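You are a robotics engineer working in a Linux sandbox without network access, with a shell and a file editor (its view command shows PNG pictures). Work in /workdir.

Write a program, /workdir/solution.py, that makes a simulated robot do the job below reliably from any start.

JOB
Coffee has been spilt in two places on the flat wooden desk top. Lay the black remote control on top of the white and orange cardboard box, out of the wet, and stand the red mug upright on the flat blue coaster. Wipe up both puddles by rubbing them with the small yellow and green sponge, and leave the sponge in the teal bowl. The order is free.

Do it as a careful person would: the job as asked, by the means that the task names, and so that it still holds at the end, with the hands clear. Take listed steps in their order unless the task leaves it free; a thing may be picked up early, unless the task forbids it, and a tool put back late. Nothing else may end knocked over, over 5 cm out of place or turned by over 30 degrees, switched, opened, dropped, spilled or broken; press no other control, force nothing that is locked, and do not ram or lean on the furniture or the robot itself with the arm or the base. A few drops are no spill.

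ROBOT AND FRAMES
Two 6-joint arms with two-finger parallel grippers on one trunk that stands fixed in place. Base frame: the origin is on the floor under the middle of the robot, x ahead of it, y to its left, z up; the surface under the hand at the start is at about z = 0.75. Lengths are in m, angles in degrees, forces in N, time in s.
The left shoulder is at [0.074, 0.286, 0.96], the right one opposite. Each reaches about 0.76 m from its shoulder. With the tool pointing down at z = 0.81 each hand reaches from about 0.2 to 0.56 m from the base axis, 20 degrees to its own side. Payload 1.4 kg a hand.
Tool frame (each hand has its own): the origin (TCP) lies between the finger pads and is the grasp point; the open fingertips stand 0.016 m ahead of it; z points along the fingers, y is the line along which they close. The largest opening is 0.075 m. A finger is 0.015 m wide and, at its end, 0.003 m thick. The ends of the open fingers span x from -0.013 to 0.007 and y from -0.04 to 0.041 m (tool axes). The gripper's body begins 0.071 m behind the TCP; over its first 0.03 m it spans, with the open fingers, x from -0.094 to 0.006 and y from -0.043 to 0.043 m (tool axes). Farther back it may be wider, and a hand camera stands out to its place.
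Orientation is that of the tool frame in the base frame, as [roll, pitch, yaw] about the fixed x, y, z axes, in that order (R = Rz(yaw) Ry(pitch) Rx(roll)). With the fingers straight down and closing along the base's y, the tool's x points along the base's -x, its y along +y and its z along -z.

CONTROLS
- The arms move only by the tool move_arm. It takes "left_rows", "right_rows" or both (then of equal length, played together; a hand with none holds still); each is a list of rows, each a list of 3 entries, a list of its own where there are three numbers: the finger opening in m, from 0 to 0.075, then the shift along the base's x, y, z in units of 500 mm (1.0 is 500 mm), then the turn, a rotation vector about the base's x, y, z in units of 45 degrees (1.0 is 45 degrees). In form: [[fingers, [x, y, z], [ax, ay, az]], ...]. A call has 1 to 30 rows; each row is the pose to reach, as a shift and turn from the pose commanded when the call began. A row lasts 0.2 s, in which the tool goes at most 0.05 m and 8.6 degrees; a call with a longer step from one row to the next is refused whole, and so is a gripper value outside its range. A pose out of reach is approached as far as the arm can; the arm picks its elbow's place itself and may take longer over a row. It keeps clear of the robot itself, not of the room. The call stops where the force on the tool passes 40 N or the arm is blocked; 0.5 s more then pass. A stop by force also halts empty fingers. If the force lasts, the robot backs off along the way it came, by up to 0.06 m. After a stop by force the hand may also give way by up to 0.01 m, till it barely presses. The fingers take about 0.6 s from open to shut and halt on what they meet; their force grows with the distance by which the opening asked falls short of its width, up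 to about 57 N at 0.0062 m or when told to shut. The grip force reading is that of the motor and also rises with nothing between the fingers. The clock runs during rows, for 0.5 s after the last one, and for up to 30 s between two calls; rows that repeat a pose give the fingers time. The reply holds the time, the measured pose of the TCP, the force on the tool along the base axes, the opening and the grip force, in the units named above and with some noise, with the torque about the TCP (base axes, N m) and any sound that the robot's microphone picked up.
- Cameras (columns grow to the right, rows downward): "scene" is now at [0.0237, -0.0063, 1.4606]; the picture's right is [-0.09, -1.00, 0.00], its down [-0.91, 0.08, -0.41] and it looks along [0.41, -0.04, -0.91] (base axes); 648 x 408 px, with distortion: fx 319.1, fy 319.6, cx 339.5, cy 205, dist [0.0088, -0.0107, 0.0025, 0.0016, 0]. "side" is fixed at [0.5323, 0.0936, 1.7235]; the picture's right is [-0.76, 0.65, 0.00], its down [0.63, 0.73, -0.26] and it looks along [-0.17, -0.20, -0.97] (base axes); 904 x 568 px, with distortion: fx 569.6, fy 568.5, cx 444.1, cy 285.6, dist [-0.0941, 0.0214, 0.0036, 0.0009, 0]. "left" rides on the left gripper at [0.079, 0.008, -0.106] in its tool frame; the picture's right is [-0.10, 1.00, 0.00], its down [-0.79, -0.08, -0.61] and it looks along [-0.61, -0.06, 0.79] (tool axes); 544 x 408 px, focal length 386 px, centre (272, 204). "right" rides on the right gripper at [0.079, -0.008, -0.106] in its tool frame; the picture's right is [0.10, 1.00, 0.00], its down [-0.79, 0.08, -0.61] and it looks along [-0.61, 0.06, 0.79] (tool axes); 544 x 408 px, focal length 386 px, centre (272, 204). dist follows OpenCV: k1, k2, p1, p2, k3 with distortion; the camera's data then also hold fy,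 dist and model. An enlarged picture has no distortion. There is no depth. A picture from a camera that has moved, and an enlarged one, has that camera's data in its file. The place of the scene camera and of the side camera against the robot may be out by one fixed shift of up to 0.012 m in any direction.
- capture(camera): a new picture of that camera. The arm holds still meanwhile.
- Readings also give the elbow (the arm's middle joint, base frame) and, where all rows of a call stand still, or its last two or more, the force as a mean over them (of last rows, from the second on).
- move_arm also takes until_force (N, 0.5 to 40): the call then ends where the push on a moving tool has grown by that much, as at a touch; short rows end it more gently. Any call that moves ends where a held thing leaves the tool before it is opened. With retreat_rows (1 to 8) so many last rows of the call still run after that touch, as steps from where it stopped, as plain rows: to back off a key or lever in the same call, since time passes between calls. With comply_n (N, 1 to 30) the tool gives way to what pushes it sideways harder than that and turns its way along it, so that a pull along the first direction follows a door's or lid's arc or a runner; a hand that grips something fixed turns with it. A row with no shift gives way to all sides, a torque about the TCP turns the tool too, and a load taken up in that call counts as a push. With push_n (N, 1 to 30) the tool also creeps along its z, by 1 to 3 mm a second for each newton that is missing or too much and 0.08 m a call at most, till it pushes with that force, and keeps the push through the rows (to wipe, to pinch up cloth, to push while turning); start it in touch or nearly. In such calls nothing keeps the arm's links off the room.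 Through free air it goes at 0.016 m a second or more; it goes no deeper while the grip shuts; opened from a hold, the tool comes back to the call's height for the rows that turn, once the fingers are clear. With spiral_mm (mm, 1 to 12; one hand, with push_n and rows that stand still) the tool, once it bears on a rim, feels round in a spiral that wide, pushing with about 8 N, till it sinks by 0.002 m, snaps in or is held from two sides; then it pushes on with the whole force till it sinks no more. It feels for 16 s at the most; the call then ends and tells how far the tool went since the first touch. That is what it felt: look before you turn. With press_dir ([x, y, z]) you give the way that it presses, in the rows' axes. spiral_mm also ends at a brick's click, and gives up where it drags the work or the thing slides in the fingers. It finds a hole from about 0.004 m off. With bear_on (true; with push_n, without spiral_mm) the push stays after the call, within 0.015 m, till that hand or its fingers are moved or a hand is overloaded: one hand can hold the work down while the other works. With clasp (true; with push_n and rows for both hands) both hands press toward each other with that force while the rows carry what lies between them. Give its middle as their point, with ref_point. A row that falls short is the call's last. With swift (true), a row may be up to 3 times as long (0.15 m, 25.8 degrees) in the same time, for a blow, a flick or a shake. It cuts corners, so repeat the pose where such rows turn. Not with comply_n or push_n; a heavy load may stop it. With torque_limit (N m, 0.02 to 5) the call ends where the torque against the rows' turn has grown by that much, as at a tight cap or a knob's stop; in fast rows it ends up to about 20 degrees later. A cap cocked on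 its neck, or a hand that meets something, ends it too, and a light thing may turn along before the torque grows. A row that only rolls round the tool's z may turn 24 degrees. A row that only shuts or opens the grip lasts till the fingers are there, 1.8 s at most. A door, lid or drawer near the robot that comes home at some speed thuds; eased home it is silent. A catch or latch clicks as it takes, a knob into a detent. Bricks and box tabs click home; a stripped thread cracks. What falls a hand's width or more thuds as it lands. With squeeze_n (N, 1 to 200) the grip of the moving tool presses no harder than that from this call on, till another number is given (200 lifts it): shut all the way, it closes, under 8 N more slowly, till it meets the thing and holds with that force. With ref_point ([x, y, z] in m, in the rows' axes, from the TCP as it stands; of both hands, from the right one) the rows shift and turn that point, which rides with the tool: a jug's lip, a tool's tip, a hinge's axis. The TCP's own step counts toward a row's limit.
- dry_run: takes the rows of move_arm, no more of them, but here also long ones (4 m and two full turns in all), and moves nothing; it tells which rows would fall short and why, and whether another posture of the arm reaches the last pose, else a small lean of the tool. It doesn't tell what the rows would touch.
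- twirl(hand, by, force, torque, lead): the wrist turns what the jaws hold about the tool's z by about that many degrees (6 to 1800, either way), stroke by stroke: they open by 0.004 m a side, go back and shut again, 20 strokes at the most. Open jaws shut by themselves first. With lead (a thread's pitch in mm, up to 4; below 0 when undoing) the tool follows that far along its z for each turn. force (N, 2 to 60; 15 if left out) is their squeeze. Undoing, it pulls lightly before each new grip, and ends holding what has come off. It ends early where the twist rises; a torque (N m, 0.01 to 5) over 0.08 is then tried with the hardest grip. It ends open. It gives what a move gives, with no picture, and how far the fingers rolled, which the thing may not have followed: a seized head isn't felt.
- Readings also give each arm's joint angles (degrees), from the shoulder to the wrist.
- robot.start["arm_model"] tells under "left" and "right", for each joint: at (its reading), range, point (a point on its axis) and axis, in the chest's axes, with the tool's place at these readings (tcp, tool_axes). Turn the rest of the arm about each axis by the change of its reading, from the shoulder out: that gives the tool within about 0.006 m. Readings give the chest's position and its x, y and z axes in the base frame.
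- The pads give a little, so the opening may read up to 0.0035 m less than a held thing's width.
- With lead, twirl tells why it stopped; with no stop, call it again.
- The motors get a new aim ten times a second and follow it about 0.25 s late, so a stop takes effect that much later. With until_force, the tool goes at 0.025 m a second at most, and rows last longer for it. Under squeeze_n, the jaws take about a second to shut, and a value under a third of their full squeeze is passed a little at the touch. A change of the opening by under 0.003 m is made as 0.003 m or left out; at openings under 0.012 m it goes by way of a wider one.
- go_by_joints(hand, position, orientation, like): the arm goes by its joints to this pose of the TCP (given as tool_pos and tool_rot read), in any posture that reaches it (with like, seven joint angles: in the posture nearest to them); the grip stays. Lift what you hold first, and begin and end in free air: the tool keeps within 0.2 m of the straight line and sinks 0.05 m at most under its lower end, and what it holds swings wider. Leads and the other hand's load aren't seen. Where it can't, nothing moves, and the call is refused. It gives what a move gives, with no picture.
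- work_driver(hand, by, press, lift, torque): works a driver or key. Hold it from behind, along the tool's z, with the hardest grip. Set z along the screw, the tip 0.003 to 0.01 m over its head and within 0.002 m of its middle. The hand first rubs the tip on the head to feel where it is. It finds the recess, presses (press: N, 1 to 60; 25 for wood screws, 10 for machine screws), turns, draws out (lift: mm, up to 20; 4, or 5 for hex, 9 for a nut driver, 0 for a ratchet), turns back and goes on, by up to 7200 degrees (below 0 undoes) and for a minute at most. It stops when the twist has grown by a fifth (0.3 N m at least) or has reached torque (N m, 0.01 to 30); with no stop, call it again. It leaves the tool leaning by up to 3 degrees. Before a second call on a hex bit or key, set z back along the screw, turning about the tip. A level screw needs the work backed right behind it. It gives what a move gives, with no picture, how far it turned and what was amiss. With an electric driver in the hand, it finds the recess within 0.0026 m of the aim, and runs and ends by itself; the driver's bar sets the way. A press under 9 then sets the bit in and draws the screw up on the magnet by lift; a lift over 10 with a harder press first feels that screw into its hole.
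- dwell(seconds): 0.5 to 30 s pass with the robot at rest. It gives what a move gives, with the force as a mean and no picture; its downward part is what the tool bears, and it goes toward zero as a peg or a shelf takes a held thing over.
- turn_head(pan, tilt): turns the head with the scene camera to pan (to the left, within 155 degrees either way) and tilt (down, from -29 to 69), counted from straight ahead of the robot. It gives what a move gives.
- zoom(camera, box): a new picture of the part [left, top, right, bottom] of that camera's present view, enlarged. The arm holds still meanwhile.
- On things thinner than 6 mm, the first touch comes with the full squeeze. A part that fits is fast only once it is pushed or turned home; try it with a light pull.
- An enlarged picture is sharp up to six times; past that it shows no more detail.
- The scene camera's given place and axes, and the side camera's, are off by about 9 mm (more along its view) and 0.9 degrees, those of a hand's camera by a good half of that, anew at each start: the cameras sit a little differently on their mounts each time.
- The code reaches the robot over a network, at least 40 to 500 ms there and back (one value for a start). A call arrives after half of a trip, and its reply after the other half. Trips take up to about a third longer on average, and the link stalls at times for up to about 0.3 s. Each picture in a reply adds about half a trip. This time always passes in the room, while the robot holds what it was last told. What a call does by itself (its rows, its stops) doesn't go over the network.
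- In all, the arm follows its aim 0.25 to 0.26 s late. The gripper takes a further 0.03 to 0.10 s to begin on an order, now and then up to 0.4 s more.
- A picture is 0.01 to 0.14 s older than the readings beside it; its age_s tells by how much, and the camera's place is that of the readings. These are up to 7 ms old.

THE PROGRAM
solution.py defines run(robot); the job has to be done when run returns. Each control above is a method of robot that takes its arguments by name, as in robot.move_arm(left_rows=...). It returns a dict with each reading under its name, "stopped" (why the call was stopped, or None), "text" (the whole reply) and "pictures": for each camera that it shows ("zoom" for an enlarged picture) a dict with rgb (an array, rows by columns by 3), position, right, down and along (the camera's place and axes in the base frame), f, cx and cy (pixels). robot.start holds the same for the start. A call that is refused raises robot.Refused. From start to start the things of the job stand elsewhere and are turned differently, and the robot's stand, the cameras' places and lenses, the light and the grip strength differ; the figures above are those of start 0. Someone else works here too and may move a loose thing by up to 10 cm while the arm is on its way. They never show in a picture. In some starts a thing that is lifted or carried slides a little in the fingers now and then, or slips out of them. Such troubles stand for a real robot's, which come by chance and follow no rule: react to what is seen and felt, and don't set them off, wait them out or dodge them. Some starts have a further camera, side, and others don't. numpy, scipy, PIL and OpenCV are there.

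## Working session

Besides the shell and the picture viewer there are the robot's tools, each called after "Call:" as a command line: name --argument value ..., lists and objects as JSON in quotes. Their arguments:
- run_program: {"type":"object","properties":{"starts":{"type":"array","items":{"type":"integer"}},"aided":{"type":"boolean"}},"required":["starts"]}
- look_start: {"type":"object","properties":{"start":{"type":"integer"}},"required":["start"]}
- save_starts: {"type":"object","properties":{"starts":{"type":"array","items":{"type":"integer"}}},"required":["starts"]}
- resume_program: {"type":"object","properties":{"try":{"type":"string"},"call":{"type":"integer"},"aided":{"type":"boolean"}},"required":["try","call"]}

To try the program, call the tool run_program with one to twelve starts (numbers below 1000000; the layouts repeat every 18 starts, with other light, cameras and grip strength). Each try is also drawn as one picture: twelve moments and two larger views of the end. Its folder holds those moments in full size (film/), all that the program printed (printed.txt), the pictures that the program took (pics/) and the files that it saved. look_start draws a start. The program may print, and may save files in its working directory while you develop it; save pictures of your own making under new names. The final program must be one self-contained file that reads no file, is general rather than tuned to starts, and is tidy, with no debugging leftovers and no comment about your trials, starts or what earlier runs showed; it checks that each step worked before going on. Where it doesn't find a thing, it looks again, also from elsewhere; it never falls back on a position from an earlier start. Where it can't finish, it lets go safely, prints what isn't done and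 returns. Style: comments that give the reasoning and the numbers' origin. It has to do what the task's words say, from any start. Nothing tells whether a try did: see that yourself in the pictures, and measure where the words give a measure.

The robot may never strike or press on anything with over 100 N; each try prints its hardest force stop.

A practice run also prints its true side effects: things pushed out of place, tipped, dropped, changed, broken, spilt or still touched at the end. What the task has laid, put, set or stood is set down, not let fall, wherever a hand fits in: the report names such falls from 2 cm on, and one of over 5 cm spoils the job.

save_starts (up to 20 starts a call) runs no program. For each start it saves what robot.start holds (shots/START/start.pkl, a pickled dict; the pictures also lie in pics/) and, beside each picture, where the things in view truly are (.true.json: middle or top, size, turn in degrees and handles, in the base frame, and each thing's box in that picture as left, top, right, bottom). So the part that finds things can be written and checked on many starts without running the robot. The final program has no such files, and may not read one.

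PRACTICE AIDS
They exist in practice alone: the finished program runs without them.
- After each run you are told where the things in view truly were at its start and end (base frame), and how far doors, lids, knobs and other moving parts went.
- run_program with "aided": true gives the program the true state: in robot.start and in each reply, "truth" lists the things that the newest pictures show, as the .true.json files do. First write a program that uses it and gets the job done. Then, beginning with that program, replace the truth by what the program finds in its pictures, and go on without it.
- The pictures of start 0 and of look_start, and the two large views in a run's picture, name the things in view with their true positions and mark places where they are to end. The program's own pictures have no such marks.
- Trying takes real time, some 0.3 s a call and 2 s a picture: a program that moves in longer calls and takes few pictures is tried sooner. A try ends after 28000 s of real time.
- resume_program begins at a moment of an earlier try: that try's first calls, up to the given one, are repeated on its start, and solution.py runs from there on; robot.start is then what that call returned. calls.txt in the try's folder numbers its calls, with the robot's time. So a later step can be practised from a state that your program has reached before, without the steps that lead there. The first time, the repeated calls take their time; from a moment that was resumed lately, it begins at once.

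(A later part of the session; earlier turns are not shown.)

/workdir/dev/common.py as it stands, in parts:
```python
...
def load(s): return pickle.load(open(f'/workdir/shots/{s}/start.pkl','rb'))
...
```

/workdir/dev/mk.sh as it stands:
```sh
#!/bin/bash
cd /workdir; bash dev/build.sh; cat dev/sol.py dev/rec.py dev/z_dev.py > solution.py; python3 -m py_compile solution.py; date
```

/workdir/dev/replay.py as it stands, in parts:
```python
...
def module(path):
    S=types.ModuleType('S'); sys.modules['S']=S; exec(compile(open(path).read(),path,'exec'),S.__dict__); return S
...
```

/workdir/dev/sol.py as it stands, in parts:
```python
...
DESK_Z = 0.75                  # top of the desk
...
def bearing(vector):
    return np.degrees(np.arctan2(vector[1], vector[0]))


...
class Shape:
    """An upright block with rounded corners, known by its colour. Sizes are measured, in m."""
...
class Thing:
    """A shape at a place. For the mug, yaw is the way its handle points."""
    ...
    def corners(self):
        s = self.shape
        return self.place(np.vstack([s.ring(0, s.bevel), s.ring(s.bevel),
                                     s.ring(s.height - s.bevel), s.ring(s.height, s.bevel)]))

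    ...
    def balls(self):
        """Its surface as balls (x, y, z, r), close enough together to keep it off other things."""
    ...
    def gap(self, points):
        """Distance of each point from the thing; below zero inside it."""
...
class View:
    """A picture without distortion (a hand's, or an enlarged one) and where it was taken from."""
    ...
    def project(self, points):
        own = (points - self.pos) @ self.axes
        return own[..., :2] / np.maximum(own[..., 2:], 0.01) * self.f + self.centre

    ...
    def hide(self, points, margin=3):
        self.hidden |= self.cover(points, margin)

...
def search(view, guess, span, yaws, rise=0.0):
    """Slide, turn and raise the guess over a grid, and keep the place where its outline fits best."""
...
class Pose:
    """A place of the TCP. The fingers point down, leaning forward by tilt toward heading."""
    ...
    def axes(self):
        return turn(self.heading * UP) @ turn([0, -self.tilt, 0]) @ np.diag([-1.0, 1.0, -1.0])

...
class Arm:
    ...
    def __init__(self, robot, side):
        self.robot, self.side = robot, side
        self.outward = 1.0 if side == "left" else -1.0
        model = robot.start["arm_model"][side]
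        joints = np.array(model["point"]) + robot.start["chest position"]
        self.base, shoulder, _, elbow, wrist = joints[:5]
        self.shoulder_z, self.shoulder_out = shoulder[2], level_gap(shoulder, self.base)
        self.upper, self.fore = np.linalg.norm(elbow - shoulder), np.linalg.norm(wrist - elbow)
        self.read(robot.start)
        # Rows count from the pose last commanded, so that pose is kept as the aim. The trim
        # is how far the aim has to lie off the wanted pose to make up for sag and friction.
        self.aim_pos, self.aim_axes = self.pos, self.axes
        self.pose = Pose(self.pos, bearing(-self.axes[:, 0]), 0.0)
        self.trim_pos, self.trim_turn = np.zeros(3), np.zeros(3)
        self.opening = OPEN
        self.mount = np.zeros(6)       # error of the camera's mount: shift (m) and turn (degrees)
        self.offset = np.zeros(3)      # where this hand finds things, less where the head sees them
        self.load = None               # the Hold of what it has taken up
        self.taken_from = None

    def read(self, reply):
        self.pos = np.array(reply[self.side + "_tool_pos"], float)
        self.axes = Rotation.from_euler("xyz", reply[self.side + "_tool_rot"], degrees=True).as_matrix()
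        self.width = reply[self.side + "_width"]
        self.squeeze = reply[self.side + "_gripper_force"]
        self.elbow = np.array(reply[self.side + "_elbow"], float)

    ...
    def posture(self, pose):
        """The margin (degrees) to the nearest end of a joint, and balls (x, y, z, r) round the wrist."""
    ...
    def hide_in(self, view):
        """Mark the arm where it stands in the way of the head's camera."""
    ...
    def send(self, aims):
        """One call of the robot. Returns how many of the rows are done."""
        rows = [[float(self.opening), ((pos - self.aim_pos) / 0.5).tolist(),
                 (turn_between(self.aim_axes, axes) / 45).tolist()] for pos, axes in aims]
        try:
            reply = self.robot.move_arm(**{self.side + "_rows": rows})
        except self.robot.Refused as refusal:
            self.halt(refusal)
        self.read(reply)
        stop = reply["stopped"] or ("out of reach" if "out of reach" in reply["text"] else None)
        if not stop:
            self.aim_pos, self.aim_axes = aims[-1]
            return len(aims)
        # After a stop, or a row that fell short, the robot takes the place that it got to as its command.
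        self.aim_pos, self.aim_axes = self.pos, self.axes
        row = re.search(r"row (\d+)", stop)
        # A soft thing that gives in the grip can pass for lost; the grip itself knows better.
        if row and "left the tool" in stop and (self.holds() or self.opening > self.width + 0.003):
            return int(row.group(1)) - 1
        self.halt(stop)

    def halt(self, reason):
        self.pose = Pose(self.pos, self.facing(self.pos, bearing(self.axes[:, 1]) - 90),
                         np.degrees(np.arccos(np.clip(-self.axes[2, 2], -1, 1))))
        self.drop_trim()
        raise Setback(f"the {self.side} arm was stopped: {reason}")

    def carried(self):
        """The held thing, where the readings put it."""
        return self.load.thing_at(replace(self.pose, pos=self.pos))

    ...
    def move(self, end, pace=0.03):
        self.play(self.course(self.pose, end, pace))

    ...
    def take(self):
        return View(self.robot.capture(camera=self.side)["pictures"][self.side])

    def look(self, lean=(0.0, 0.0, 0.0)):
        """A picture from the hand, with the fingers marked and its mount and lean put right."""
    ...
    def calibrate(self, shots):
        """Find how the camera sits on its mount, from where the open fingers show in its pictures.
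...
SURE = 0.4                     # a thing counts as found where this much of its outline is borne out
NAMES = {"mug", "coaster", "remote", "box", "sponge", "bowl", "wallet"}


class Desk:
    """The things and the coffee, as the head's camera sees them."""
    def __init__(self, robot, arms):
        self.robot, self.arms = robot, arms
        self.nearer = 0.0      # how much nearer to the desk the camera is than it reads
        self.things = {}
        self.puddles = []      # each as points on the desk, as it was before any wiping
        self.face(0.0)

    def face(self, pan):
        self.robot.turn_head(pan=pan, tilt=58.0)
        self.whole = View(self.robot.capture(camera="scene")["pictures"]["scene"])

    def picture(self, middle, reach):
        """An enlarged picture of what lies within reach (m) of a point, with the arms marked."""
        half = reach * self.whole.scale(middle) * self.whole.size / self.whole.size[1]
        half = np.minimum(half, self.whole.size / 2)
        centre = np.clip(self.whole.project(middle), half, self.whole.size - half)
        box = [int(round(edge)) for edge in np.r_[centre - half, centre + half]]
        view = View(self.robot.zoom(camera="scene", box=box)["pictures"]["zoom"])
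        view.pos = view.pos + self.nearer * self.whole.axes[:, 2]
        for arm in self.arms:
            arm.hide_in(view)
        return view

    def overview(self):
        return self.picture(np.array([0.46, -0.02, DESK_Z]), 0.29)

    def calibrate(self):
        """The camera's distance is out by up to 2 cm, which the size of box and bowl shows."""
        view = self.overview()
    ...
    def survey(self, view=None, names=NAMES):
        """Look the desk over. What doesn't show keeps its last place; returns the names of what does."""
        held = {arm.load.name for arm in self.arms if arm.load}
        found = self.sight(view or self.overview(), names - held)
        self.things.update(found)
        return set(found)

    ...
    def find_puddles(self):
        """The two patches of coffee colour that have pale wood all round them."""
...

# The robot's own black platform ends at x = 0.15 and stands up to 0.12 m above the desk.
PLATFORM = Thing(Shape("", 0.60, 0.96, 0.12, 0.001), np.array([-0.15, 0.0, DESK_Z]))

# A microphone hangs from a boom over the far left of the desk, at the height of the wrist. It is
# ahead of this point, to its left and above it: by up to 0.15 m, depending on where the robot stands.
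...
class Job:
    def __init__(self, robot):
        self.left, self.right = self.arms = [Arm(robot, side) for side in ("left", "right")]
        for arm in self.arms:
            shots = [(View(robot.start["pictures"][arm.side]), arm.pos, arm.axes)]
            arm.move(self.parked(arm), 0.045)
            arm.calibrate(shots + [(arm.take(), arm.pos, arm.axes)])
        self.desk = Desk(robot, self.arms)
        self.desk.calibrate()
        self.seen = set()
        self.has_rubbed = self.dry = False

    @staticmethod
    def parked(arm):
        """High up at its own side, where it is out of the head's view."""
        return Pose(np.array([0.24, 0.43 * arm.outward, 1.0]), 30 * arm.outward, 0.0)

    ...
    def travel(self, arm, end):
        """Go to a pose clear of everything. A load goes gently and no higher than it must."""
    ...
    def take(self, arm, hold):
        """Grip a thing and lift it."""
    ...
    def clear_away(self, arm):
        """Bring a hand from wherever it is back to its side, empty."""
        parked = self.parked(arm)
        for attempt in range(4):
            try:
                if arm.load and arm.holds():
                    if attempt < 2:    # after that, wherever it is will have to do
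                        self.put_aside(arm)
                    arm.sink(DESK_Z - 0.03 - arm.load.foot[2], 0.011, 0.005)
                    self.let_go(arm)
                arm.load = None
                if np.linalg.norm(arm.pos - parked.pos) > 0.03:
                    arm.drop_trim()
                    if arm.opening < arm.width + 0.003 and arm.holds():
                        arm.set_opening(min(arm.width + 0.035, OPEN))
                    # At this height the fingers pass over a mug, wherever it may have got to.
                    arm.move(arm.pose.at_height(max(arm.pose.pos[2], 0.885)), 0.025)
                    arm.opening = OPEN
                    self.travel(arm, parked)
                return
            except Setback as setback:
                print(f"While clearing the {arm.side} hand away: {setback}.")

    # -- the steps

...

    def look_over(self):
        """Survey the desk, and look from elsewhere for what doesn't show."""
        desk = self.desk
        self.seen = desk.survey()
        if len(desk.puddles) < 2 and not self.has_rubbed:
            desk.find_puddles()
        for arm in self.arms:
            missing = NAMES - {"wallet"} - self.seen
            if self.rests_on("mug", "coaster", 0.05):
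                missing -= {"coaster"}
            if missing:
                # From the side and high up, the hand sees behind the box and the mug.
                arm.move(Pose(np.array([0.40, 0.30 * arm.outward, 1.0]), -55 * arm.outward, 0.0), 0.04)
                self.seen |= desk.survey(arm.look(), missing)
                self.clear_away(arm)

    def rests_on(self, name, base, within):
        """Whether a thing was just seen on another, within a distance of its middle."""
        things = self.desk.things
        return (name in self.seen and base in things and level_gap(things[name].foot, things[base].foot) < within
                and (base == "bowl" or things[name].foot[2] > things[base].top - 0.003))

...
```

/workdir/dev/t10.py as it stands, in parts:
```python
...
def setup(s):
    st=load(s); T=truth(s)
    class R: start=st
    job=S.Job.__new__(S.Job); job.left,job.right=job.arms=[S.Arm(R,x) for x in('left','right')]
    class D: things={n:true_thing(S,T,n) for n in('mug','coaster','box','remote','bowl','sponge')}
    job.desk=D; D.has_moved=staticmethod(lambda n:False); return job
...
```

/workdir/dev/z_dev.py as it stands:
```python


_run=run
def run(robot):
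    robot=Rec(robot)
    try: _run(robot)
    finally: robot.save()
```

View /workdir/dev/a.png

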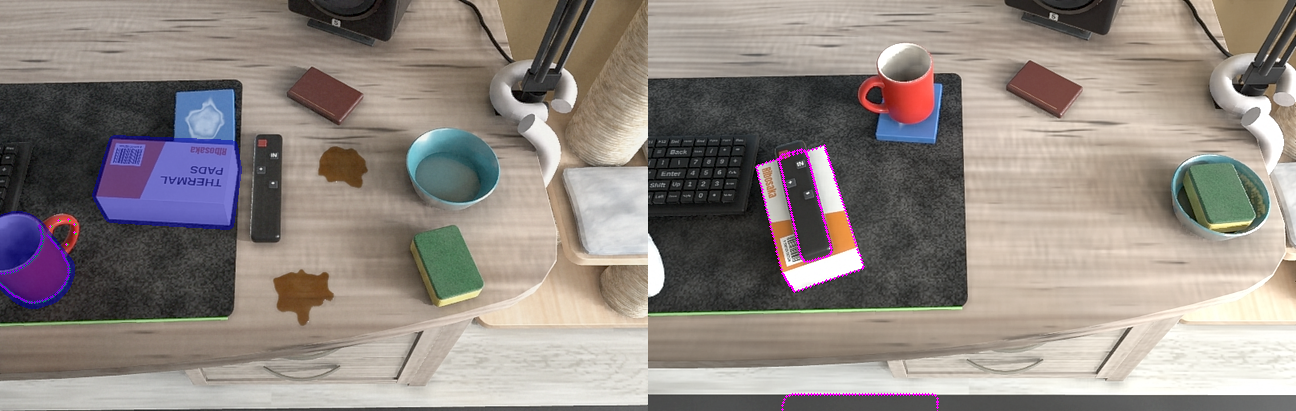

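```bash
cd /workdir; python - <<'E'
def rep(a,b):
    global s
    assert s.count(a)==1,(s.count(a),a); s=s.replace(a,b)
p='src/e_plan.py'; s=open(p).read()
rep('''# The robot's own black platform ends at x = 0.15 and stands up to 0.12 m above the desk.
PLATFORM = Thing(Shape("", 0.60, 0.96, 0.12, 0.001), np.array([-0.15, 0.0, DESK_Z]))

''','')
open(p,'w').write(s)
p='src/d_desk.py'; s=open(p).read()
rep('''"bowl", "wallet"}
''','''"bowl", "wallet"}
# The robot's own black platform ends at x = 0.15 and stands up to 0.12 m above the desk.
PLATFORM = Thing(Shape("", 0.60, 0.96, 0.12, 0.001), np.array([-0.15, 0.0, DESK_Z]))
''')
rep('''        self.face(0.0)

    def face(self, pan):
        self.robot.turn_head(pan=pan, tilt=58.0)
        self.whole = View(self.robot.capture(camera="scene")["pictures"]["scene"])
''','''        robot.turn_head(pan=0.0, tilt=58.0)
        self.whole = View(robot.capture(camera="scene")["pictures"]["scene"])
''')
rep('''        for arm in self.arms:
            arm.hide_in(view)
''','''        view.hide(PLATFORM.corners()[PLATFORM.corners()[:, 0] > 0] + (0.01, 0, 0), 12)
        for arm in self.arms:
            arm.hide_in(view)
''')
open(p,'w').write(s)

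p='src/f_job.py'; s=open(p).read()
rep('''        for arm in self.arms:
            shots = [(View(robot.start["pictures"][arm.side]), arm.pos, arm.axes)]
            arm.move(self.parked(arm), 0.045)
            arm.calibrate(shots + [(arm.take(), arm.pos, arm.axes)])
        self.desk = Desk(robot, self.arms)
        self.desk.calibrate()
        self.seen = set()
        self.has_rubbed = self.dry = False
''','''        self.desk = Desk(robot, self.arms)
        self.seen = set()
        self.has_rubbed = self.dry = False
        for arm in self.arms:
            first = View(robot.start["pictures"][arm.side]), arm.pos, arm.axes
            self.clear_away(arm)
            arm.calibrate([first, (arm.take(), arm.pos, arm.axes)])
        self.desk.calibrate()
''')
a=s.index("    def look_over(self"); b=s.index("    def rests_on")
s=s[:a]+'''    def missing(self):
        """The things of the job that the latest survey didn't show. The coaster may hide under the mug."""
        return NAMES - self.seen - {"wallet"} - ({"coaster"} if self.rests_on("mug", "coaster", 0.05) else set())

    def look_over(self):
        """Survey the desk, and look from elsewhere for what doesn't show."""
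        desk = self.desk
        self.seen = desk.survey()
        for side in (0.3, -0.3):       # farther to each side
            if self.missing():
                self.seen |= desk.survey(desk.picture(np.array([0.42, side, DESK_Z]), 0.24), self.missing())
        for arm in self.arms:          # from the side and high up, a hand sees behind the box and the mug
            if self.missing():
                try:
                    self.travel(arm, Pose(np.array([0.32, 0.38 * arm.outward, 0.98]), -40 * arm.outward, 0.0))
                    self.seen |= desk.survey(arm.look(), self.missing())
                except Setback as setback:
                    print(f"While looking round: {setback}.")
                self.clear_away(arm)
        if len(desk.puddles) < 2 and not self.has_rubbed:
            desk.find_puddles()

'''+s[b:]
rep('''                    self.travel(arm, parked)
                return
            except Setback as setback:
                print(f"While clearing the {arm.side} hand away: {setback}.")
''','''                    self.travel(arm, parked)
                    arm.check_aim()
                return
            except Setback as setback:
                print(f"While clearing the {arm.side} hand away: {setback}.")
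''')
open(p,'w').write(s)

p='src/c_arm.py'; s=open(p).read()
rep('''        self.aim_pos, self.aim_axes = self.pos, self.axes
        row = re.search(r"row (\\d+)", stop)
''','''        came_from = self.aim_pos
        self.aim_pos, self.aim_axes = self.pos, self.axes
        row = re.search(r"row (\\d+)", stop)
''')
rep('''            return int(row.group(1)) - 1
        self.halt(stop)
''','''            return int(row.group(1)) - 1
        if "blocked" in stop and len(aims) > 1:            # don't stay leaning on whatever it is
            back = came_from - self.pos
            self.send([(self.pos + back * min(0.04 / (np.linalg.norm(back) + 1e-6), 1.0), self.axes)])
        self.halt(stop)
''')
rep('''    def carried(self):''','''    def check_aim(self):
        """Empty and in free air the hand rests within 8 mm of its aim; if not, the aim was lost track of."""
        if np.linalg.norm(self.pos - self.aim_pos) > 0.008:
            self.aim_pos, self.aim_axes = self.pos, self.axes
            self.play([self.pose])

    def carried(self):''')
rep("        self.aim_pos, self.aim_axes = self.pos, self.axes\n        self.pose = Pose(self.pos, bearing(-self.axes[:, 0]), 0.0)","        self.aim_pos, self.aim_axes = self.pos, self.axes\n        self.pose = Pose(self.pos, bearing(-self.axes[:, 0]), 0.0)")
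open(p,'w').write(s)
E
bash dev/mk.sh; cd dev; python - <<'E'
from t10 import *
for s in range(18):
    job=setup(s); job.desk.things={}; M=MIC.mic(s); out=[]
    for arm in job.arms:
        log=[]
        def play(poses,arm=arm,log=log):
            log+=poses; arm.pose=poses[-1]; arm.pos=arm.pose.pos; arm.aim_pos=arm.pos
        arm.play=play; p0=arm.pose; job.clear_away(arm)
        n=len(log); job.travel(arm,S.Pose(np.array([0.32,0.38*arm.outward,0.98]),-40*arm.outward,0.))
        out+=[p0.pos.round(2),round(p0.heading),n,round(min(MIC.gap(MIC.balls(arm,p.pos,p.axes),M) for p in log)*1000),round(min(arm.posture(p)[0] for p in log)),round(min(p.pos[2] for p in log),2)]
    print(s,*out)
E
python - <<'E'
from replay import *
S=module('/workdir/dev/sol.py')
L=pickle.load(open('/workdir/runs/009_start22/log.pkl','rb'))
v=S.View(L[171][2]['pictures']['zoom']); P=S.PLATFORM.corners(); print(v.project(P[P[:,0]>0]+(0.01,0,0)).round()[::4], v.size)
E
```

```text
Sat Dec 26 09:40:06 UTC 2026
0 [0.26 0.06 1.01] 0 16 79 4 0.98 [ 0.34 -0.23  0.98] 0 11 180 8 0.98
1 [0.26 0.08 1.01] 0 15 40 5 0.98 [ 0.29 -0.16  0.98] 0 13 163 8 0.98
2 [0.32 0.1  0.98] 0 15 79 8 0.98 [ 0.29 -0.16  0.98] 0 13 207 8 0.98
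3 [0.29 0.16 0.98] 0 13 101 8 0.98 [ 0.25 -0.1   1.01] 0 15 201 5 0.98
4 [0.26 0.07 0.98] 0 15 89 8 0.98 [ 0.3  -0.15  1.02] 0 13 198 2 0.98
5 [0.3  0.15 1.01] 0 13 89 4 0.98 [ 0.26 -0.07  0.98] 0 15 196 8 0.98
6 [0.26 0.09 1.01] 0 15 92 6 0.98 [ 0.34 -0.2   0.98] 0 12 185 8 0.98
7 [0.31 0.12 0.98] 0 14 32 8 0.98 [ 0.29 -0.16  0.98] 0 13 162 8 0.98
8 [0.26 0.07 0.98] 0 15 90 8 0.98 [ 0.32 -0.23  0.98] 0 11 198 8 0.98
9 [0.3  0.14 0.98] 0 13 137 8 0.98 [ 0.3  -0.14  0.98] 0 13 241 8 0.98
10 [0.31 0.13 0.98] 0 14 85 8 0.98 [ 0.31 -0.11  0.98] 0 14 185 8 0.98
11 [0.25 0.11 1.03] 0 14 52 1 0.98 [ 0.31 -0.13  0.98] 0 14 147 8 0.98
12 [0.26 0.08 0.98] 0 15 92 8 0.98 [ 0.3  -0.14  1.01] 0 13 191 3 0.98
13 [0.3  0.14 0.98] 0 13 138 8 0.98 [ 0.3  -0.15  0.98] 0 13 248 8 0.98
14 [0.27 0.06 0.98] 0 16 35 8 0.98 [ 0.28 -0.19  1.03] 0 12 164 2 0.98
15 [0.32 0.11 0.98] 0 15 126 8 0.98 [ 0.31 -0.13  0.98] 0 14 238 8 0.98
16 [0.29 0.17 0.98] 0 12 150 8 0.98 [ 0.25 -0.1   1.03] 0 14 250 1 0.98
17 [0.27 0.05 0.98] 0 16 77 8 0.98 [ 0.3  -0.16  0.98] 0 13 206 8 0.98
[[-105.  431.]
 [ 729.  432.]
 [-105.  431.]
 [ 729.  432.]
 [-179.  409.]
 [ 803.  410.]
 [-179.  409.]
 [ 803.  410.]] [648 411]
```

```bash
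cd /workdir; sed -i 's/view.hide(PLATFORM.corners()\[PLATFORM.corners()\[:, 0\] > 0\] + (0.01, 0, 0), 12)/view.hide(PLATFORM.corners() + (0.025, 0, 0))/' src/d_desk.py; grep -n "PLATFORM.corners" src/d_desk.py; bash dev/mk.sh; cd dev; python - <<'E'
from replay import *
S=module('/workdir/dev/sol.py')
L=pickle.load(open('/workdir/runs/009_start22/log.pkl','rb'))
v=S.View(L[171][2]['pictures']['zoom']); v.hide(S.PLATFORM.corners()+(0.025,0,0)); print(np.argwhere(v.hidden).min(axis=0), v.hidden.mean())
E
```

```text
30:        view.hide(PLATFORM.corners() + (0.025, 0, 0))
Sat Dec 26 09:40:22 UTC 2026
[389   0] 0.0535279805352798
```

Call:
run_program --starts '[19,20,23,24,25,26,28,29,30,31,32,33]' --aided true

```text
start 19: the program ran to its end; ended at 235 s after 163 calls; force stops 0; side effects: none; picture: runs/013_start19/film.png
truly, at the start (base frame, m): remote control middle [0.44, -0.015, 0.76], turned -88.0 degrees; thermal box middle [0.459, 0.183, 0.783], turned -71.0 degrees; mug middle [0.312, 0.164, 0.8], turned -5.0 degrees; printed coaster middle [0.606, 0.127, 0.76], turned -2.0 degrees; sponge middle [0.287, -0.198, 0.766]; food bowl middle [0.503, -0.259, 0.771], turned -8.0 degrees; remote control dimmer key middle [0.435, -0.024, 0.771], slid to -0.0 (shut 0.0, open 0.002); remote control brighter key middle [0.46, -0.005, 0.771], slid to -0.0 (shut 0.0, open 0.002); remote control input key middle [0.485, -0.022, 0.771], slid to -0.0 (shut 0.0, open 0.002); remote control power key middle [0.508, -0.003, 0.771], slid to -0.0 (shut 0.0, open 0.002); lower boom arm middle [0.6, -0.406, 1.029], turned to -0.0 degrees (shut -25.0, open 20.0); upper boom arm middle [0.598, -0.118, 1.251], turned to -0.0 degrees (shut -20.0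, open 45.0); black keyboard mute key middle [0.4, 0.372, 0.774], slid to -0.0 (shut 0.0, open 0.004); black keyboard number pad enter key middle [0.419, 0.372, 0.774], slid to -0.0 (shut 0.0, open 0.004); black keyboard number pad dot key middle [0.4, 0.391, 0.774], slid to -0.0 (shut 0.0, open 0.004); black keyboard calc key middle [0.438, 0.373, 0.774], slid to -0.0 (shut 0.0, open 0.004)
truly, at the end (base frame, m): remote control middle [0.465, 0.187, 0.823], turned -161.0 degrees; thermal box middle [0.459, 0.183, 0.783], turned -71.0 degrees; mug middle [0.621, 0.144, 0.814], turned 77.0 degrees; printed coaster middle [0.606, 0.127, 0.76], turned -2.0 degrees; sponge middle [0.503, -0.26, 0.78]; food bowl middle [0.503, -0.259, 0.771], turned -8.0 degrees; gamepad right stick middle [0.302, 0.498, 0.799], turned to -0.0 degrees (shut -20.0, open 20.0); gamepad left stick middle [0.293, 0.541, 0.799], turned to -0.0 degrees (shut -20.0, open 20.0); gamepad pause key middle [0.324, 0.525, 0.791], slid to -0.0 (shut 0.0, open 0.002); gamepad middle [0.291, 0.519, 0.773], turned -78.0 degrees; gamepad cross key middle [0.31, 0.568, 0.791], slid to -0.0 (shut 0.0, open 0.002); black keyboard right key middle [0.399, 0.429, 0.774], slid to -0.0 (shut 0.0, open 0.004); black keyboard down key middle [0.398, 0.448, 0.774], slid to -0.0 (shut 0.0, open 0.004); black keyboard number pad zero key middle [0.399, 0.41, 0.774], slid to -0.0 (shut 0.0, open 0.004); black keyboard left key middle [0.398, 0.467, 0.774], slid to -0.0 (shut 0.0, open 0.004); black keyboard number pad dot key middle [0.4, 0.391, 0.774], slid to -0.0 (shut 0.0, open 0.004)
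truly, parts that move: remote control dimmer key slides from 0 (shut) to 2 (open) mm: -0 at the start, -0 to -0 on the way, -0 at the end; remote control brighter key slides from 0 (shut) to 2 (open) mm: -0 at the start, -0 to -0 on the way, -0 at the end; remote control input key slides from 0 (shut) to 2 (open) mm: -0 at the start, -0 to -0 on the way, -0 at the end; remote control power key slides from 0 (shut) to 2 (open) mm: -0 at the start, -0 to -0 on the way, -0 at the end; lower boom arm turns from -25 (shut) to 20 (open) degrees: -0 at the start, -0 to -0 on the way, -0 at the end; upper boom arm turns from -20 (shut) to 45 (open) degrees: -0 at the start, -0 to -0 on the way, -0 at the end; black keyboard mute key slides from 0 (shut) to 4 (open) mm: -0 at the start, -0 to -0 on the way, -0 at the end; black keyboard number pad enter key slides from 0 (shut) to 4 (open) mm: -0 at the start, -0 to -0 on the way, -0 at the end
While standing the mug on the coaster: the mug has been moved.
While laying the remote on the box: there is no way to take the remote where it has to go.
While laying the remote on the box: there is no way to take the remote where it has to go.
  STOP 140.5 stopped in row 4 (right hand): the held thing left the tool; the comma
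  STOP 177.1 stopped in row 4 (right hand): the held thing left the tool; the comma
  STOP 202.6 stopped in row 4 (right hand): the held thing left the tool; the comma
Not done: laying the remote on the box.

start 20: the program ran to its end; ended at 276 s after 204 calls; force stops 0; side effects: none; picture: runs/013_start20/film.png
truly, at the start (base frame, m): remote control middle [0.49, 0.0, 0.76], turned -90.0 degrees; thermal box middle [0.472, 0.179, 0.783], turned -83.0 degrees; mug middle [0.334, 0.122, 0.8], turned -166.0 degrees; printed coaster middle [0.624, 0.186, 0.76], turned -41.0 degrees; sponge middle [0.318, -0.17, 0.766]; food bowl middle [0.461, -0.339, 0.771], turned -92.0 degrees; remote control dimmer key middle [0.485, -0.009, 0.771], slid to -0.0 (shut 0.0, open 0.002); remote control brighter key middle [0.51, 0.009, 0.771], slid to -0.0 (shut 0.0, open 0.002); remote control input key middle [0.535, -0.009, 0.771], slid to -0.0 (shut 0.0, open 0.002); remote control power key middle [0.558, 0.009, 0.771], slid to -0.0 (shut 0.0, open 0.002); black keyboard mute key middle [0.45, 0.372, 0.774], slid to -0.0 (shut 0.0, open 0.004); leather wallet middle [0.663, -0.087, 0.757]; black keyboard number pad enter key middle [0.469, 0.372, 0.774], slid to -0.0 (shut 0.0, open 0.004); lower boom arm middle [0.65, -0.406, 1.029], turned to -0.0 degrees (shut -25.0, open 20.0); upper boom arm middle [0.648, -0.118, 1.251], turned to -0.0 degrees (shut -20.0, open 45.0); black keyboard number pad dot key middle [0.45, 0.391, 0.774], slid to -0.0 (shut 0.0, open 0.004)
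truly, at the end (base frame, m): remote control middle [0.47, 0.18, 0.823], turned -171.0 degrees; thermal box middle [0.472, 0.179, 0.783], turned -83.0 degrees; mug middle [0.631, 0.169, 0.814], turned -89.0 degrees; printed coaster middle [0.624, 0.186, 0.76], turned -41.0 degrees; sponge middle [0.46, -0.339, 0.779]; food bowl middle [0.461, -0.339, 0.771], turned -92.0 degrees; gamepad right stick middle [0.352, 0.498, 0.799], turned to -0.0 degrees (shut -20.0, open 20.0); gamepad left stick middle [0.343, 0.541, 0.799], turned to -0.0 degrees (shut -20.0, open 20.0); gamepad two key middle [0.375, 0.474, 0.79], slid to -0.0 (shut 0.0, open 0.002); gamepad one key middle [0.38, 0.489, 0.79], slid to -0.0 (shut 0.0, open 0.002); gamepad pause key middle [0.374, 0.525, 0.791], slid to -0.0 (shut 0.0, open 0.002); gamepad middle [0.341, 0.519, 0.773], turned -78.0 degrees; gamepad cross key middle [0.36, 0.568, 0.791], slid to -0.0 (shut 0.0, open 0.002); black keyboard down key middle [0.448, 0.448, 0.774], slid to -0.0 (shut 0.0, open 0.004); black keyboard right key middle [0.449, 0.429, 0.774], slid to -0.0 (shut 0.0, open 0.004); black keyboard left key middle [0.448, 0.467, 0.774], slid to -0.0 (shut 0.0, open 0.004)
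truly, parts that move: remote control dimmer key slides from 0 (shut) to 2 (open) mm: -0 at the start, -0 to -0 on the way, -0 at the end; remote control brighter key slides from 0 (shut) to 2 (open) mm: -0 at the start, -0 to -0 on the way, -0 at the end; remote control input key slides from 0 (shut) to 2 (open) mm: -0 at the start, -0 to -0 on the way, -0 at the end; remote control power key slides from 0 (shut) to 2 (open) mm: -0 at the start, -0 to -0 on the way, -0 at the end; black keyboard mute key slides from 0 (shut) to 4 (open) mm: -0 at the start, -0 to -0 on the way, -0 at the end; black keyboard number pad enter key slides from 0 (shut) to 4 (open) mm: -0 at the start, -0 to -0 on the way, -0 at the end; lower boom arm turns from -25 (shut) to 20 (open) degrees: -0 at the start, -0 to -0 on the way, -0 at the end; upper boom arm turns from -20 (shut) to 45 (open) degrees: -0 at the start, -0 to -0 on the way, -0 at the end
  STOP 177.9 stopped in row 3 (right hand): the held thing left the tool; the comma
  STOP 204.6 stopped in row 4 (right hand): the held thing left the tool; the comma
  STOP 217.2 stopped in row 3 (right hand): the held thing left the tool; the comma
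All is done.

start 23: the program ran to its end; ended at 230 s after 164 calls; force stops 0; side effects: none; picture: runs/013_start23/film.png
truly, at the start (base frame, m): remote control middle [0.49, 0.05, 0.76], turned -90.0 degrees; thermal box middle [0.506, 0.245, 0.783], turned -90.0 degrees; mug middle [0.341, 0.231, 0.8], turned -110.0 degrees; printed coaster middle [0.625, 0.157, 0.76], turned 104.0 degrees; sponge middle [0.364, -0.126, 0.766]; food bowl middle [0.44, -0.261, 0.771], turned -175.0 degrees; remote control dimmer key middle [0.485, 0.041, 0.771], slid to -0.0 (shut 0.0, open 0.002); remote control brighter key middle [0.51, 0.059, 0.771], slid to -0.0 (shut 0.0, open 0.002); remote control input key middle [0.535, 0.041, 0.771], slid to -0.0 (shut 0.0, open 0.002); remote control power key middle [0.558, 0.059, 0.771], slid to -0.0 (shut 0.0, open 0.002); black keyboard mute key middle [0.45, 0.422, 0.774], slid to -0.0 (shut 0.0, open 0.004); black keyboard number pad enter key middle [0.469, 0.422, 0.774], slid to -0.0 (shut 0.0, open 0.004); black keyboard number pad dot key middle [0.45, 0.441, 0.774], slid to -0.0 (shut 0.0, open 0.004); black keyboard calc key middle [0.488, 0.423, 0.774], slid to -0.0 (shut 0.0, open 0.004); black keyboard number pad three key middle [0.469, 0.441, 0.774], slid to -0.0 (shut 0.0, open 0.004); black keyboard plus key middle [0.507, 0.423, 0.774], slid to -0.0 (shut 0.0, open 0.004)
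truly, at the end (base frame, m): remote control middle [0.449, 0.205, 0.823], turned -180.0 degrees; thermal box middle [0.454, 0.215, 0.783], turned -92.0 degrees; mug middle [0.641, 0.149, 0.814], turned -44.0 degrees; printed coaster middle [0.625, 0.157, 0.76], turned 104.0 degrees; sponge middle [0.44, -0.261, 0.776]; food bowl middle [0.44, -0.261, 0.771], turned -175.0 degrees; gamepad right stick middle [0.352, 0.548, 0.799], turned to -0.0 degrees (shut -20.0, open 20.0); gamepad two key middle [0.375, 0.524, 0.79], slid to -0.0 (shut 0.0, open 0.002); gamepad one key middle [0.38, 0.539, 0.79], slid to -0.0 (shut 0.0, open 0.002); gamepad left stick middle [0.343, 0.591, 0.799], turned to -0.0 degrees (shut -20.0, open 20.0); gamepad pause key middle [0.374, 0.575, 0.791], slid to -0.0 (shut 0.0, open 0.002); gamepad middle [0.341, 0.569, 0.773], turned -78.0 degrees; black keyboard mute key middle [0.45, 0.422, 0.774], slid to -0.0 (shut 0.0, open 0.004); black keyboard number pad dot key middle [0.45, 0.441, 0.774], slid to -0.0 (shut 0.0, open 0.004); black keyboard number pad zero key middle [0.449, 0.46, 0.774], slid to -0.0 (shut 0.0, open 0.004); gamepad cross key middle [0.36, 0.618, 0.791], slid to -0.0 (shut 0.0, open 0.002)
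truly, parts that move: remote control dimmer key slides from 0 (shut) to 2 (open) mm: -0 at the start, -0 to -0 on the way, -0 at the end; remote control brighter key slides from 0 (shut) to 2 (open) mm: -0 at the start, -0 to -0 on the way, -0 at the end; remote control input key slides from 0 (shut) to 2 (open) mm: -0 at the start, -0 to -0 on the way, -0 at the end; remote control power key slides from 0 (shut) to 2 (open) mm: -0 at the start, -0 to -0 on the way, -0 at the end; black keyboard mute key slides from 0 (shut) to 4 (open) mm: -0 at the start, -0 to -0 on the way, -0 at the end; black keyboard number pad enter key slides from 0 (shut) to 4 (open) mm: -0 at the start, -0 to -0 on the way, -0 at the end; black keyboard number pad dot key slides from 0 (shut) to 4 (open) mm: -0 at the start, -0 to -0 on the way, -0 at the end; black keyboard calc key slides from 0 (shut) to 4 (open) mm: -0 at the start, -0 to -0 on the way, -0 at the end
  STOP 132.2 stopped in row 3 (right hand): the held thing left the tool; the comma
  STOP 170.2 stopped in row 3 (right hand): the held thing left the tool; the comma
All is done.

start 24: the program ran to its end; ended at 282 s after 240 calls; force stops 0; side effects: none; picture: runs/013_start24/film.png
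truly, at the start (base frame, m): remote control middle [0.515, -0.05, 0.76], turned 92.0 degrees; thermal box middle [0.48, 0.12, 0.783], turned -90.0 degrees; mug middle [0.335, 0.176, 0.8], turned 140.0 degrees; printed coaster middle [0.597, 0.146, 0.76], turned 81.0 degrees; sponge middle [0.34, -0.21, 0.766]; food bowl middle [0.481, -0.315, 0.771], turned 23.0 degrees; remote control power key middle [0.447, -0.062, 0.771], slid to -0.0 (shut 0.0, open 0.002); remote control input key middle [0.47, -0.043, 0.771], slid to -0.0 (shut 0.0, open 0.002); remote control brighter key middle [0.495, -0.06, 0.771], slid to -0.0 (shut 0.0, open 0.002); black keyboard mute key middle [0.45, 0.322, 0.774], slid to -0.0 (shut 0.0, open 0.004); black keyboard number pad enter key middle [0.469, 0.322, 0.774], slid to -0.0 (shut 0.0, open 0.004); black keyboard number pad dot key middle [0.45, 0.341, 0.774], slid to -0.0 (shut 0.0, open 0.004); remote control dimmer key middle [0.52, -0.041, 0.771], slid to -0.0 (shut 0.0, open 0.002); black keyboard calc key middle [0.488, 0.323, 0.774], slid to -0.0 (shut 0.0, open 0.004); black keyboard number pad three key middle [0.469, 0.341, 0.774], slid to -0.0 (shut 0.0, open 0.004); black keyboard number pad zero key middle [0.449, 0.36, 0.774], slid to -0.0 (shut 0.0, open 0.004)
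truly, at the end (base frame, m): remote control middle [0.478, 0.114, 0.823], turned -1.0 degrees; thermal box middle [0.48, 0.12, 0.783], turned -90.0 degrees; mug middle [0.57, 0.144, 0.814], turned -115.0 degrees; printed coaster middle [0.597, 0.146, 0.76], turned 81.0 degrees; sponge middle [0.48, -0.315, 0.781]; food bowl middle [0.481, -0.315, 0.771], turned 23.0 degrees; gamepad right stick middle [0.352, 0.448, 0.799], turned to -0.0 degrees (shut -20.0, open 20.0); gamepad left stick middle [0.343, 0.491, 0.799], turned to -0.0 degrees (shut -20.0, open 20.0); gamepad two key middle [0.375, 0.424, 0.79], slid to -0.0 (shut 0.0, open 0.002); gamepad pause key middle [0.374, 0.475, 0.791], slid to -0.0 (shut 0.0, open 0.002); gamepad one key middle [0.38, 0.439, 0.79], slid to -0.0 (shut 0.0, open 0.002); gamepad middle [0.341, 0.469, 0.773], turned -78.0 degrees; gamepad cross key middle [0.36, 0.518, 0.791], slid to -0.0 (shut 0.0, open 0.002); black keyboard right ctrl key middle [0.447, 0.436, 0.774], slid to -0.0 (shut 0.0, open 0.004); black keyboard left key middle [0.448, 0.417, 0.774], slid to -0.0 (shut 0.0, open 0.004); black keyboard fn key middle [0.447, 0.455, 0.774], slid to -0.0 (shut 0.0, open 0.004)
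truly, parts that move: remote control power key slides from 0 (shut) to 2 (open) mm: -0 at the start, -0 to -0 on the way, -0 at the end; remote control input key slides from 0 (shut) to 2 (open) mm: -0 at the start, -0 to -0 on the way, -0 at the end; remote control brighter key slides from 0 (shut) to 2 (open) mm: -0 at the start, -0 to -0 on the way, -0 at the end; black keyboard mute key slides from 0 (shut) to 4 (open) mm: -0 at the start, -0 to -0 on the way, -0 at the end; black keyboard number pad enter key slides from 0 (shut) to 4 (open) mm: -0 at the start, -0 to -0 on the way, -0 at the end; black keyboard number pad dot key slides from 0 (shut) to 4 (open) mm: -0 at the start, -0 to -0 on the way, -0 at the end; remote control dimmer key slides from 0 (shut) to 2 (open) mm: -0 at the start, -0 to -0 on the way, -0 at the end; black keyboard calc key slides from 0 (shut) to 4 (open) mm: -0 at the start, -0 to -0 on the way, -0 at the end
  STOP 193.3 stopped in row 4 (right hand): the held thing left the tool; the comma
  STOP 226.1 stopped in row 4 (right hand): the held thing left the tool; the comma
  STOP 240.0 stopped in row 4 (right hand): the held thing left the tool; the comma
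  STOP 244.2 stopped in row 4 (right hand): the held thing left the tool; the comma
  STOP 248.5 stopped in row 4 (right hand): the held thing left the tool; the comma
  STOP 274.4 stopped in row 1 (right hand): the held thing left the tool; the comma
Not done: standing the mug on the coaster.

start 25: the program ran to its end; ended at 245 s after 181 calls; force stops 0; side effects: none; picture: runs/013_start25/film.png
truly, at the start (base frame, m): remote control middle [0.455, -0.005, 0.76], turned -83.0 degrees; thermal box middle [0.43, 0.17, 0.783], turned -90.0 degrees; mug middle [0.326, 0.126, 0.8], turned 87.0 degrees; printed coaster middle [0.574, 0.204, 0.76], turned 116.0 degrees; sponge middle [0.288, -0.182, 0.766]; food bowl middle [0.482, -0.246, 0.771], turned 88.0 degrees; remote control dimmer key middle [0.451, -0.015, 0.771], slid to -0.0 (shut 0.0, open 0.002); remote control brighter key middle [0.474, 0.006, 0.771], slid to -0.0 (shut 0.0, open 0.002); remote control input key middle [0.501, -0.009, 0.771], slid to -0.0 (shut 0.0, open 0.002); remote control power key middle [0.521, 0.012, 0.771], slid to -0.0 (shut 0.0, open 0.002); black keyboard mute key middle [0.4, 0.372, 0.774], slid to -0.0 (shut 0.0, open 0.004); leather wallet middle [0.613, -0.087, 0.757]; black keyboard number pad enter key middle [0.419, 0.372, 0.774], slid to -0.0 (shut 0.0, open 0.004); black keyboard number pad dot key middle [0.4, 0.391, 0.774], slid to -0.0 (shut 0.0, open 0.004); upper boom arm middle [0.598, -0.118, 1.251], turned to -0.0 degrees (shut -20.0, open 45.0); black keyboard calc key middle [0.438, 0.373, 0.774], slid to -0.0 (shut 0.0, open 0.004)
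truly, at the end (base frame, m): remote control middle [0.433, 0.167, 0.823], turned 180.0 degrees; thermal box middle [0.43, 0.17, 0.783], turned -90.0 degrees; mug middle [0.577, 0.191, 0.814], turned -98.0 degrees; printed coaster middle [0.574, 0.204, 0.76], turned 116.0 degrees; sponge middle [0.482, -0.248, 0.778]; food bowl middle [0.482, -0.246, 0.771], turned 88.0 degrees; gamepad right stick middle [0.302, 0.498, 0.799], turned to -0.0 degrees (shut -20.0, open 20.0); gamepad left stick middle [0.293, 0.541, 0.799], turned to -0.0 degrees (shut -20.0, open 20.0); gamepad pause key middle [0.324, 0.525, 0.791], slid to -0.0 (shut 0.0, open 0.002); gamepad middle [0.291, 0.519, 0.773], turned -78.0 degrees; gamepad cross key middle [0.31, 0.568, 0.791], slid to -0.0 (shut 0.0, open 0.002); black keyboard right key middle [0.399, 0.429, 0.774], slid to -0.0 (shut 0.0, open 0.004); black keyboard number pad zero key middle [0.399, 0.41, 0.774], slid to -0.0 (shut 0.0, open 0.004); black keyboard down key middle [0.398, 0.448, 0.774], slid to -0.0 (shut 0.0, open 0.004); black keyboard number pad dot key middle [0.4, 0.391, 0.774], slid to -0.0 (shut 0.0, open 0.004); black keyboard left key middle [0.398, 0.467, 0.774], slid to -0.0 (shut 0.0, open 0.004)
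truly, parts that move: remote control dimmer key slides from 0 (shut) to 2 (open) mm: -0 at the start, -0 to -0 on the way, -0 at the end; remote control brighter key slides from 0 (shut) to 2 (open) mm: -0 at the start, -0 to -0 on the way, -0 at the end; remote control input key slides from 0 (shut) to 2 (open) mm: -0 at the start, -0 to -0 on the way, -0 at the end; remote control power key slides from 0 (shut) to 2 (open) mm: -0 at the start, -0 to -0 on the way, -0 at the end; black keyboard mute key slides from 0 (shut) to 4 (open) mm: -0 at the start, -0 to -0 on the way, -0 at the end; black keyboard number pad enter key slides from 0 (shut) to 4 (open) mm: -0 at the start, -0 to -0 on the way, -0 at the end; black keyboard number pad dot key slides from 0 (shut) to 4 (open) mm: -0 at the start, -0 to -0 on the way, -0 at the end; upper boom arm turns from -20 (shut) to 45 (open) degrees: -0 at the start, -0 to -0 on the way, -0 at the end
  STOP 123.6 stopped in row 2 (right hand): the held thing left the tool; the comma
All is done.

start 26: the program ran to its end; ended at 190 s after 154 calls; force stops 0; side effects: none; picture: runs/013_start26/film.png
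truly, at the start (base frame, m): remote control middle [0.49, -0.05, 0.76], turned -90.0 degrees; thermal box middle [0.387, 0.21, 0.783], turned -175.0 degrees; mug middle [0.391, 0.049, 0.8], turned -34.0 degrees; printed coaster middle [0.63, 0.135, 0.76], turned 55.0 degrees; sponge middle [0.34, -0.21, 0.766]; food bowl middle [0.438, -0.357, 0.771], turned -81.0 degrees; remote control dimmer key middle [0.485, -0.059, 0.771], slid to -0.0 (shut 0.0, open 0.002); remote control brighter key middle [0.51, -0.041, 0.771], slid to -0.0 (shut 0.0, open 0.002); remote control input key middle [0.535, -0.059, 0.771], slid to -0.0 (shut 0.0, open 0.002); remote control power key middle [0.558, -0.041, 0.771], slid to -0.0 (shut 0.0, open 0.002); black keyboard mute key middle [0.45, 0.322, 0.774], slid to -0.0 (shut 0.0, open 0.004); black keyboard number pad enter key middle [0.469, 0.322, 0.774], slid to -0.0 (shut 0.0, open 0.004); black keyboard number pad dot key middle [0.45, 0.341, 0.774], slid to -0.0 (shut 0.0, open 0.004); black keyboard calc key middle [0.488, 0.323, 0.774], slid to -0.0 (shut 0.0, open 0.004); black keyboard number pad three key middle [0.469, 0.341, 0.774], slid to -0.0 (shut 0.0, open 0.004); black keyboard number pad zero key middle [0.449, 0.36, 0.774], slid to -0.0 (shut 0.0, open 0.004)
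truly, at the end (base frame, m): remote control middle [0.385, 0.198, 0.823], turned -88.0 degrees; thermal box middle [0.387, 0.21, 0.783], turned -175.0 degrees; mug middle [0.644, 0.123, 0.814], turned -55.0 degrees; printed coaster middle [0.63, 0.135, 0.76], turned 56.0 degrees; sponge middle [0.436, -0.357, 0.78]; food bowl middle [0.438, -0.357, 0.771], turned -81.0 degrees; gamepad right stick middle [0.352, 0.448, 0.799], turned to -0.0 degrees (shut -20.0, open 20.0); gamepad left stick middle [0.343, 0.491, 0.799], turned to -0.0 degrees (shut -20.0, open 20.0); gamepad pause key middle [0.374, 0.475, 0.791], slid to -0.0 (shut 0.0, open 0.002); gamepad middle [0.341, 0.469, 0.773], turned -78.0 degrees; gamepad cross key middle [0.36, 0.518, 0.791], slid to -0.0 (shut 0.0, open 0.002); black keyboard left key middle [0.448, 0.417, 0.774], slid to -0.0 (shut 0.0, open 0.004); black keyboard right ctrl key middle [0.447, 0.436, 0.774], slid to -0.0 (shut 0.0, open 0.004); black keyboard down key middle [0.448, 0.398, 0.774], slid to -0.0 (shut 0.0, open 0.004); black keyboard fn key middle [0.447, 0.455, 0.774], slid to -0.0 (shut 0.0, open 0.004); black keyboard right key middle [0.449, 0.379, 0.774], slid to -0.0 (shut 0.0, open 0.004)
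truly, parts that move: remote control dimmer key slides from 0 (shut) to 2 (open) mm: -0 at the start, -0 to -0 on the way, -0 at the end; remote control brighter key slides from 0 (shut) to 2 (open) mm: -0 at the start, -0 to -0 on the way, -0 at the end; remote control input key slides from 0 (shut) to 2 (open) mm: -0 at the start, -0 to -0 on the way, -0 at the end; remote control power key slides from 0 (shut) to 2 (open) mm: -0 at the start, -0 to -0 on the way, -0 at the end; black keyboard mute key slides from 0 (shut) to 4 (open) mm: -0 at the start, -0 to -0 on the way, -0 at the end; black keyboard number pad enter key slides from 0 (shut) to 4 (open) mm: -0 at the start, -0 to -0 on the way, -0 at the end; black keyboard number pad dot key slides from 0 (shut) to 4 (open) mm: -0 at the start, -0 to -0 on the way, -0 at the end; black keyboard calc key slides from 0 (shut) to 4 (open) mm: -0 at the start, -0 to -0 on the way, -0 at the end
  STOP 106.4 stopped in row 2 (right hand): the held thing left the tool; the comma
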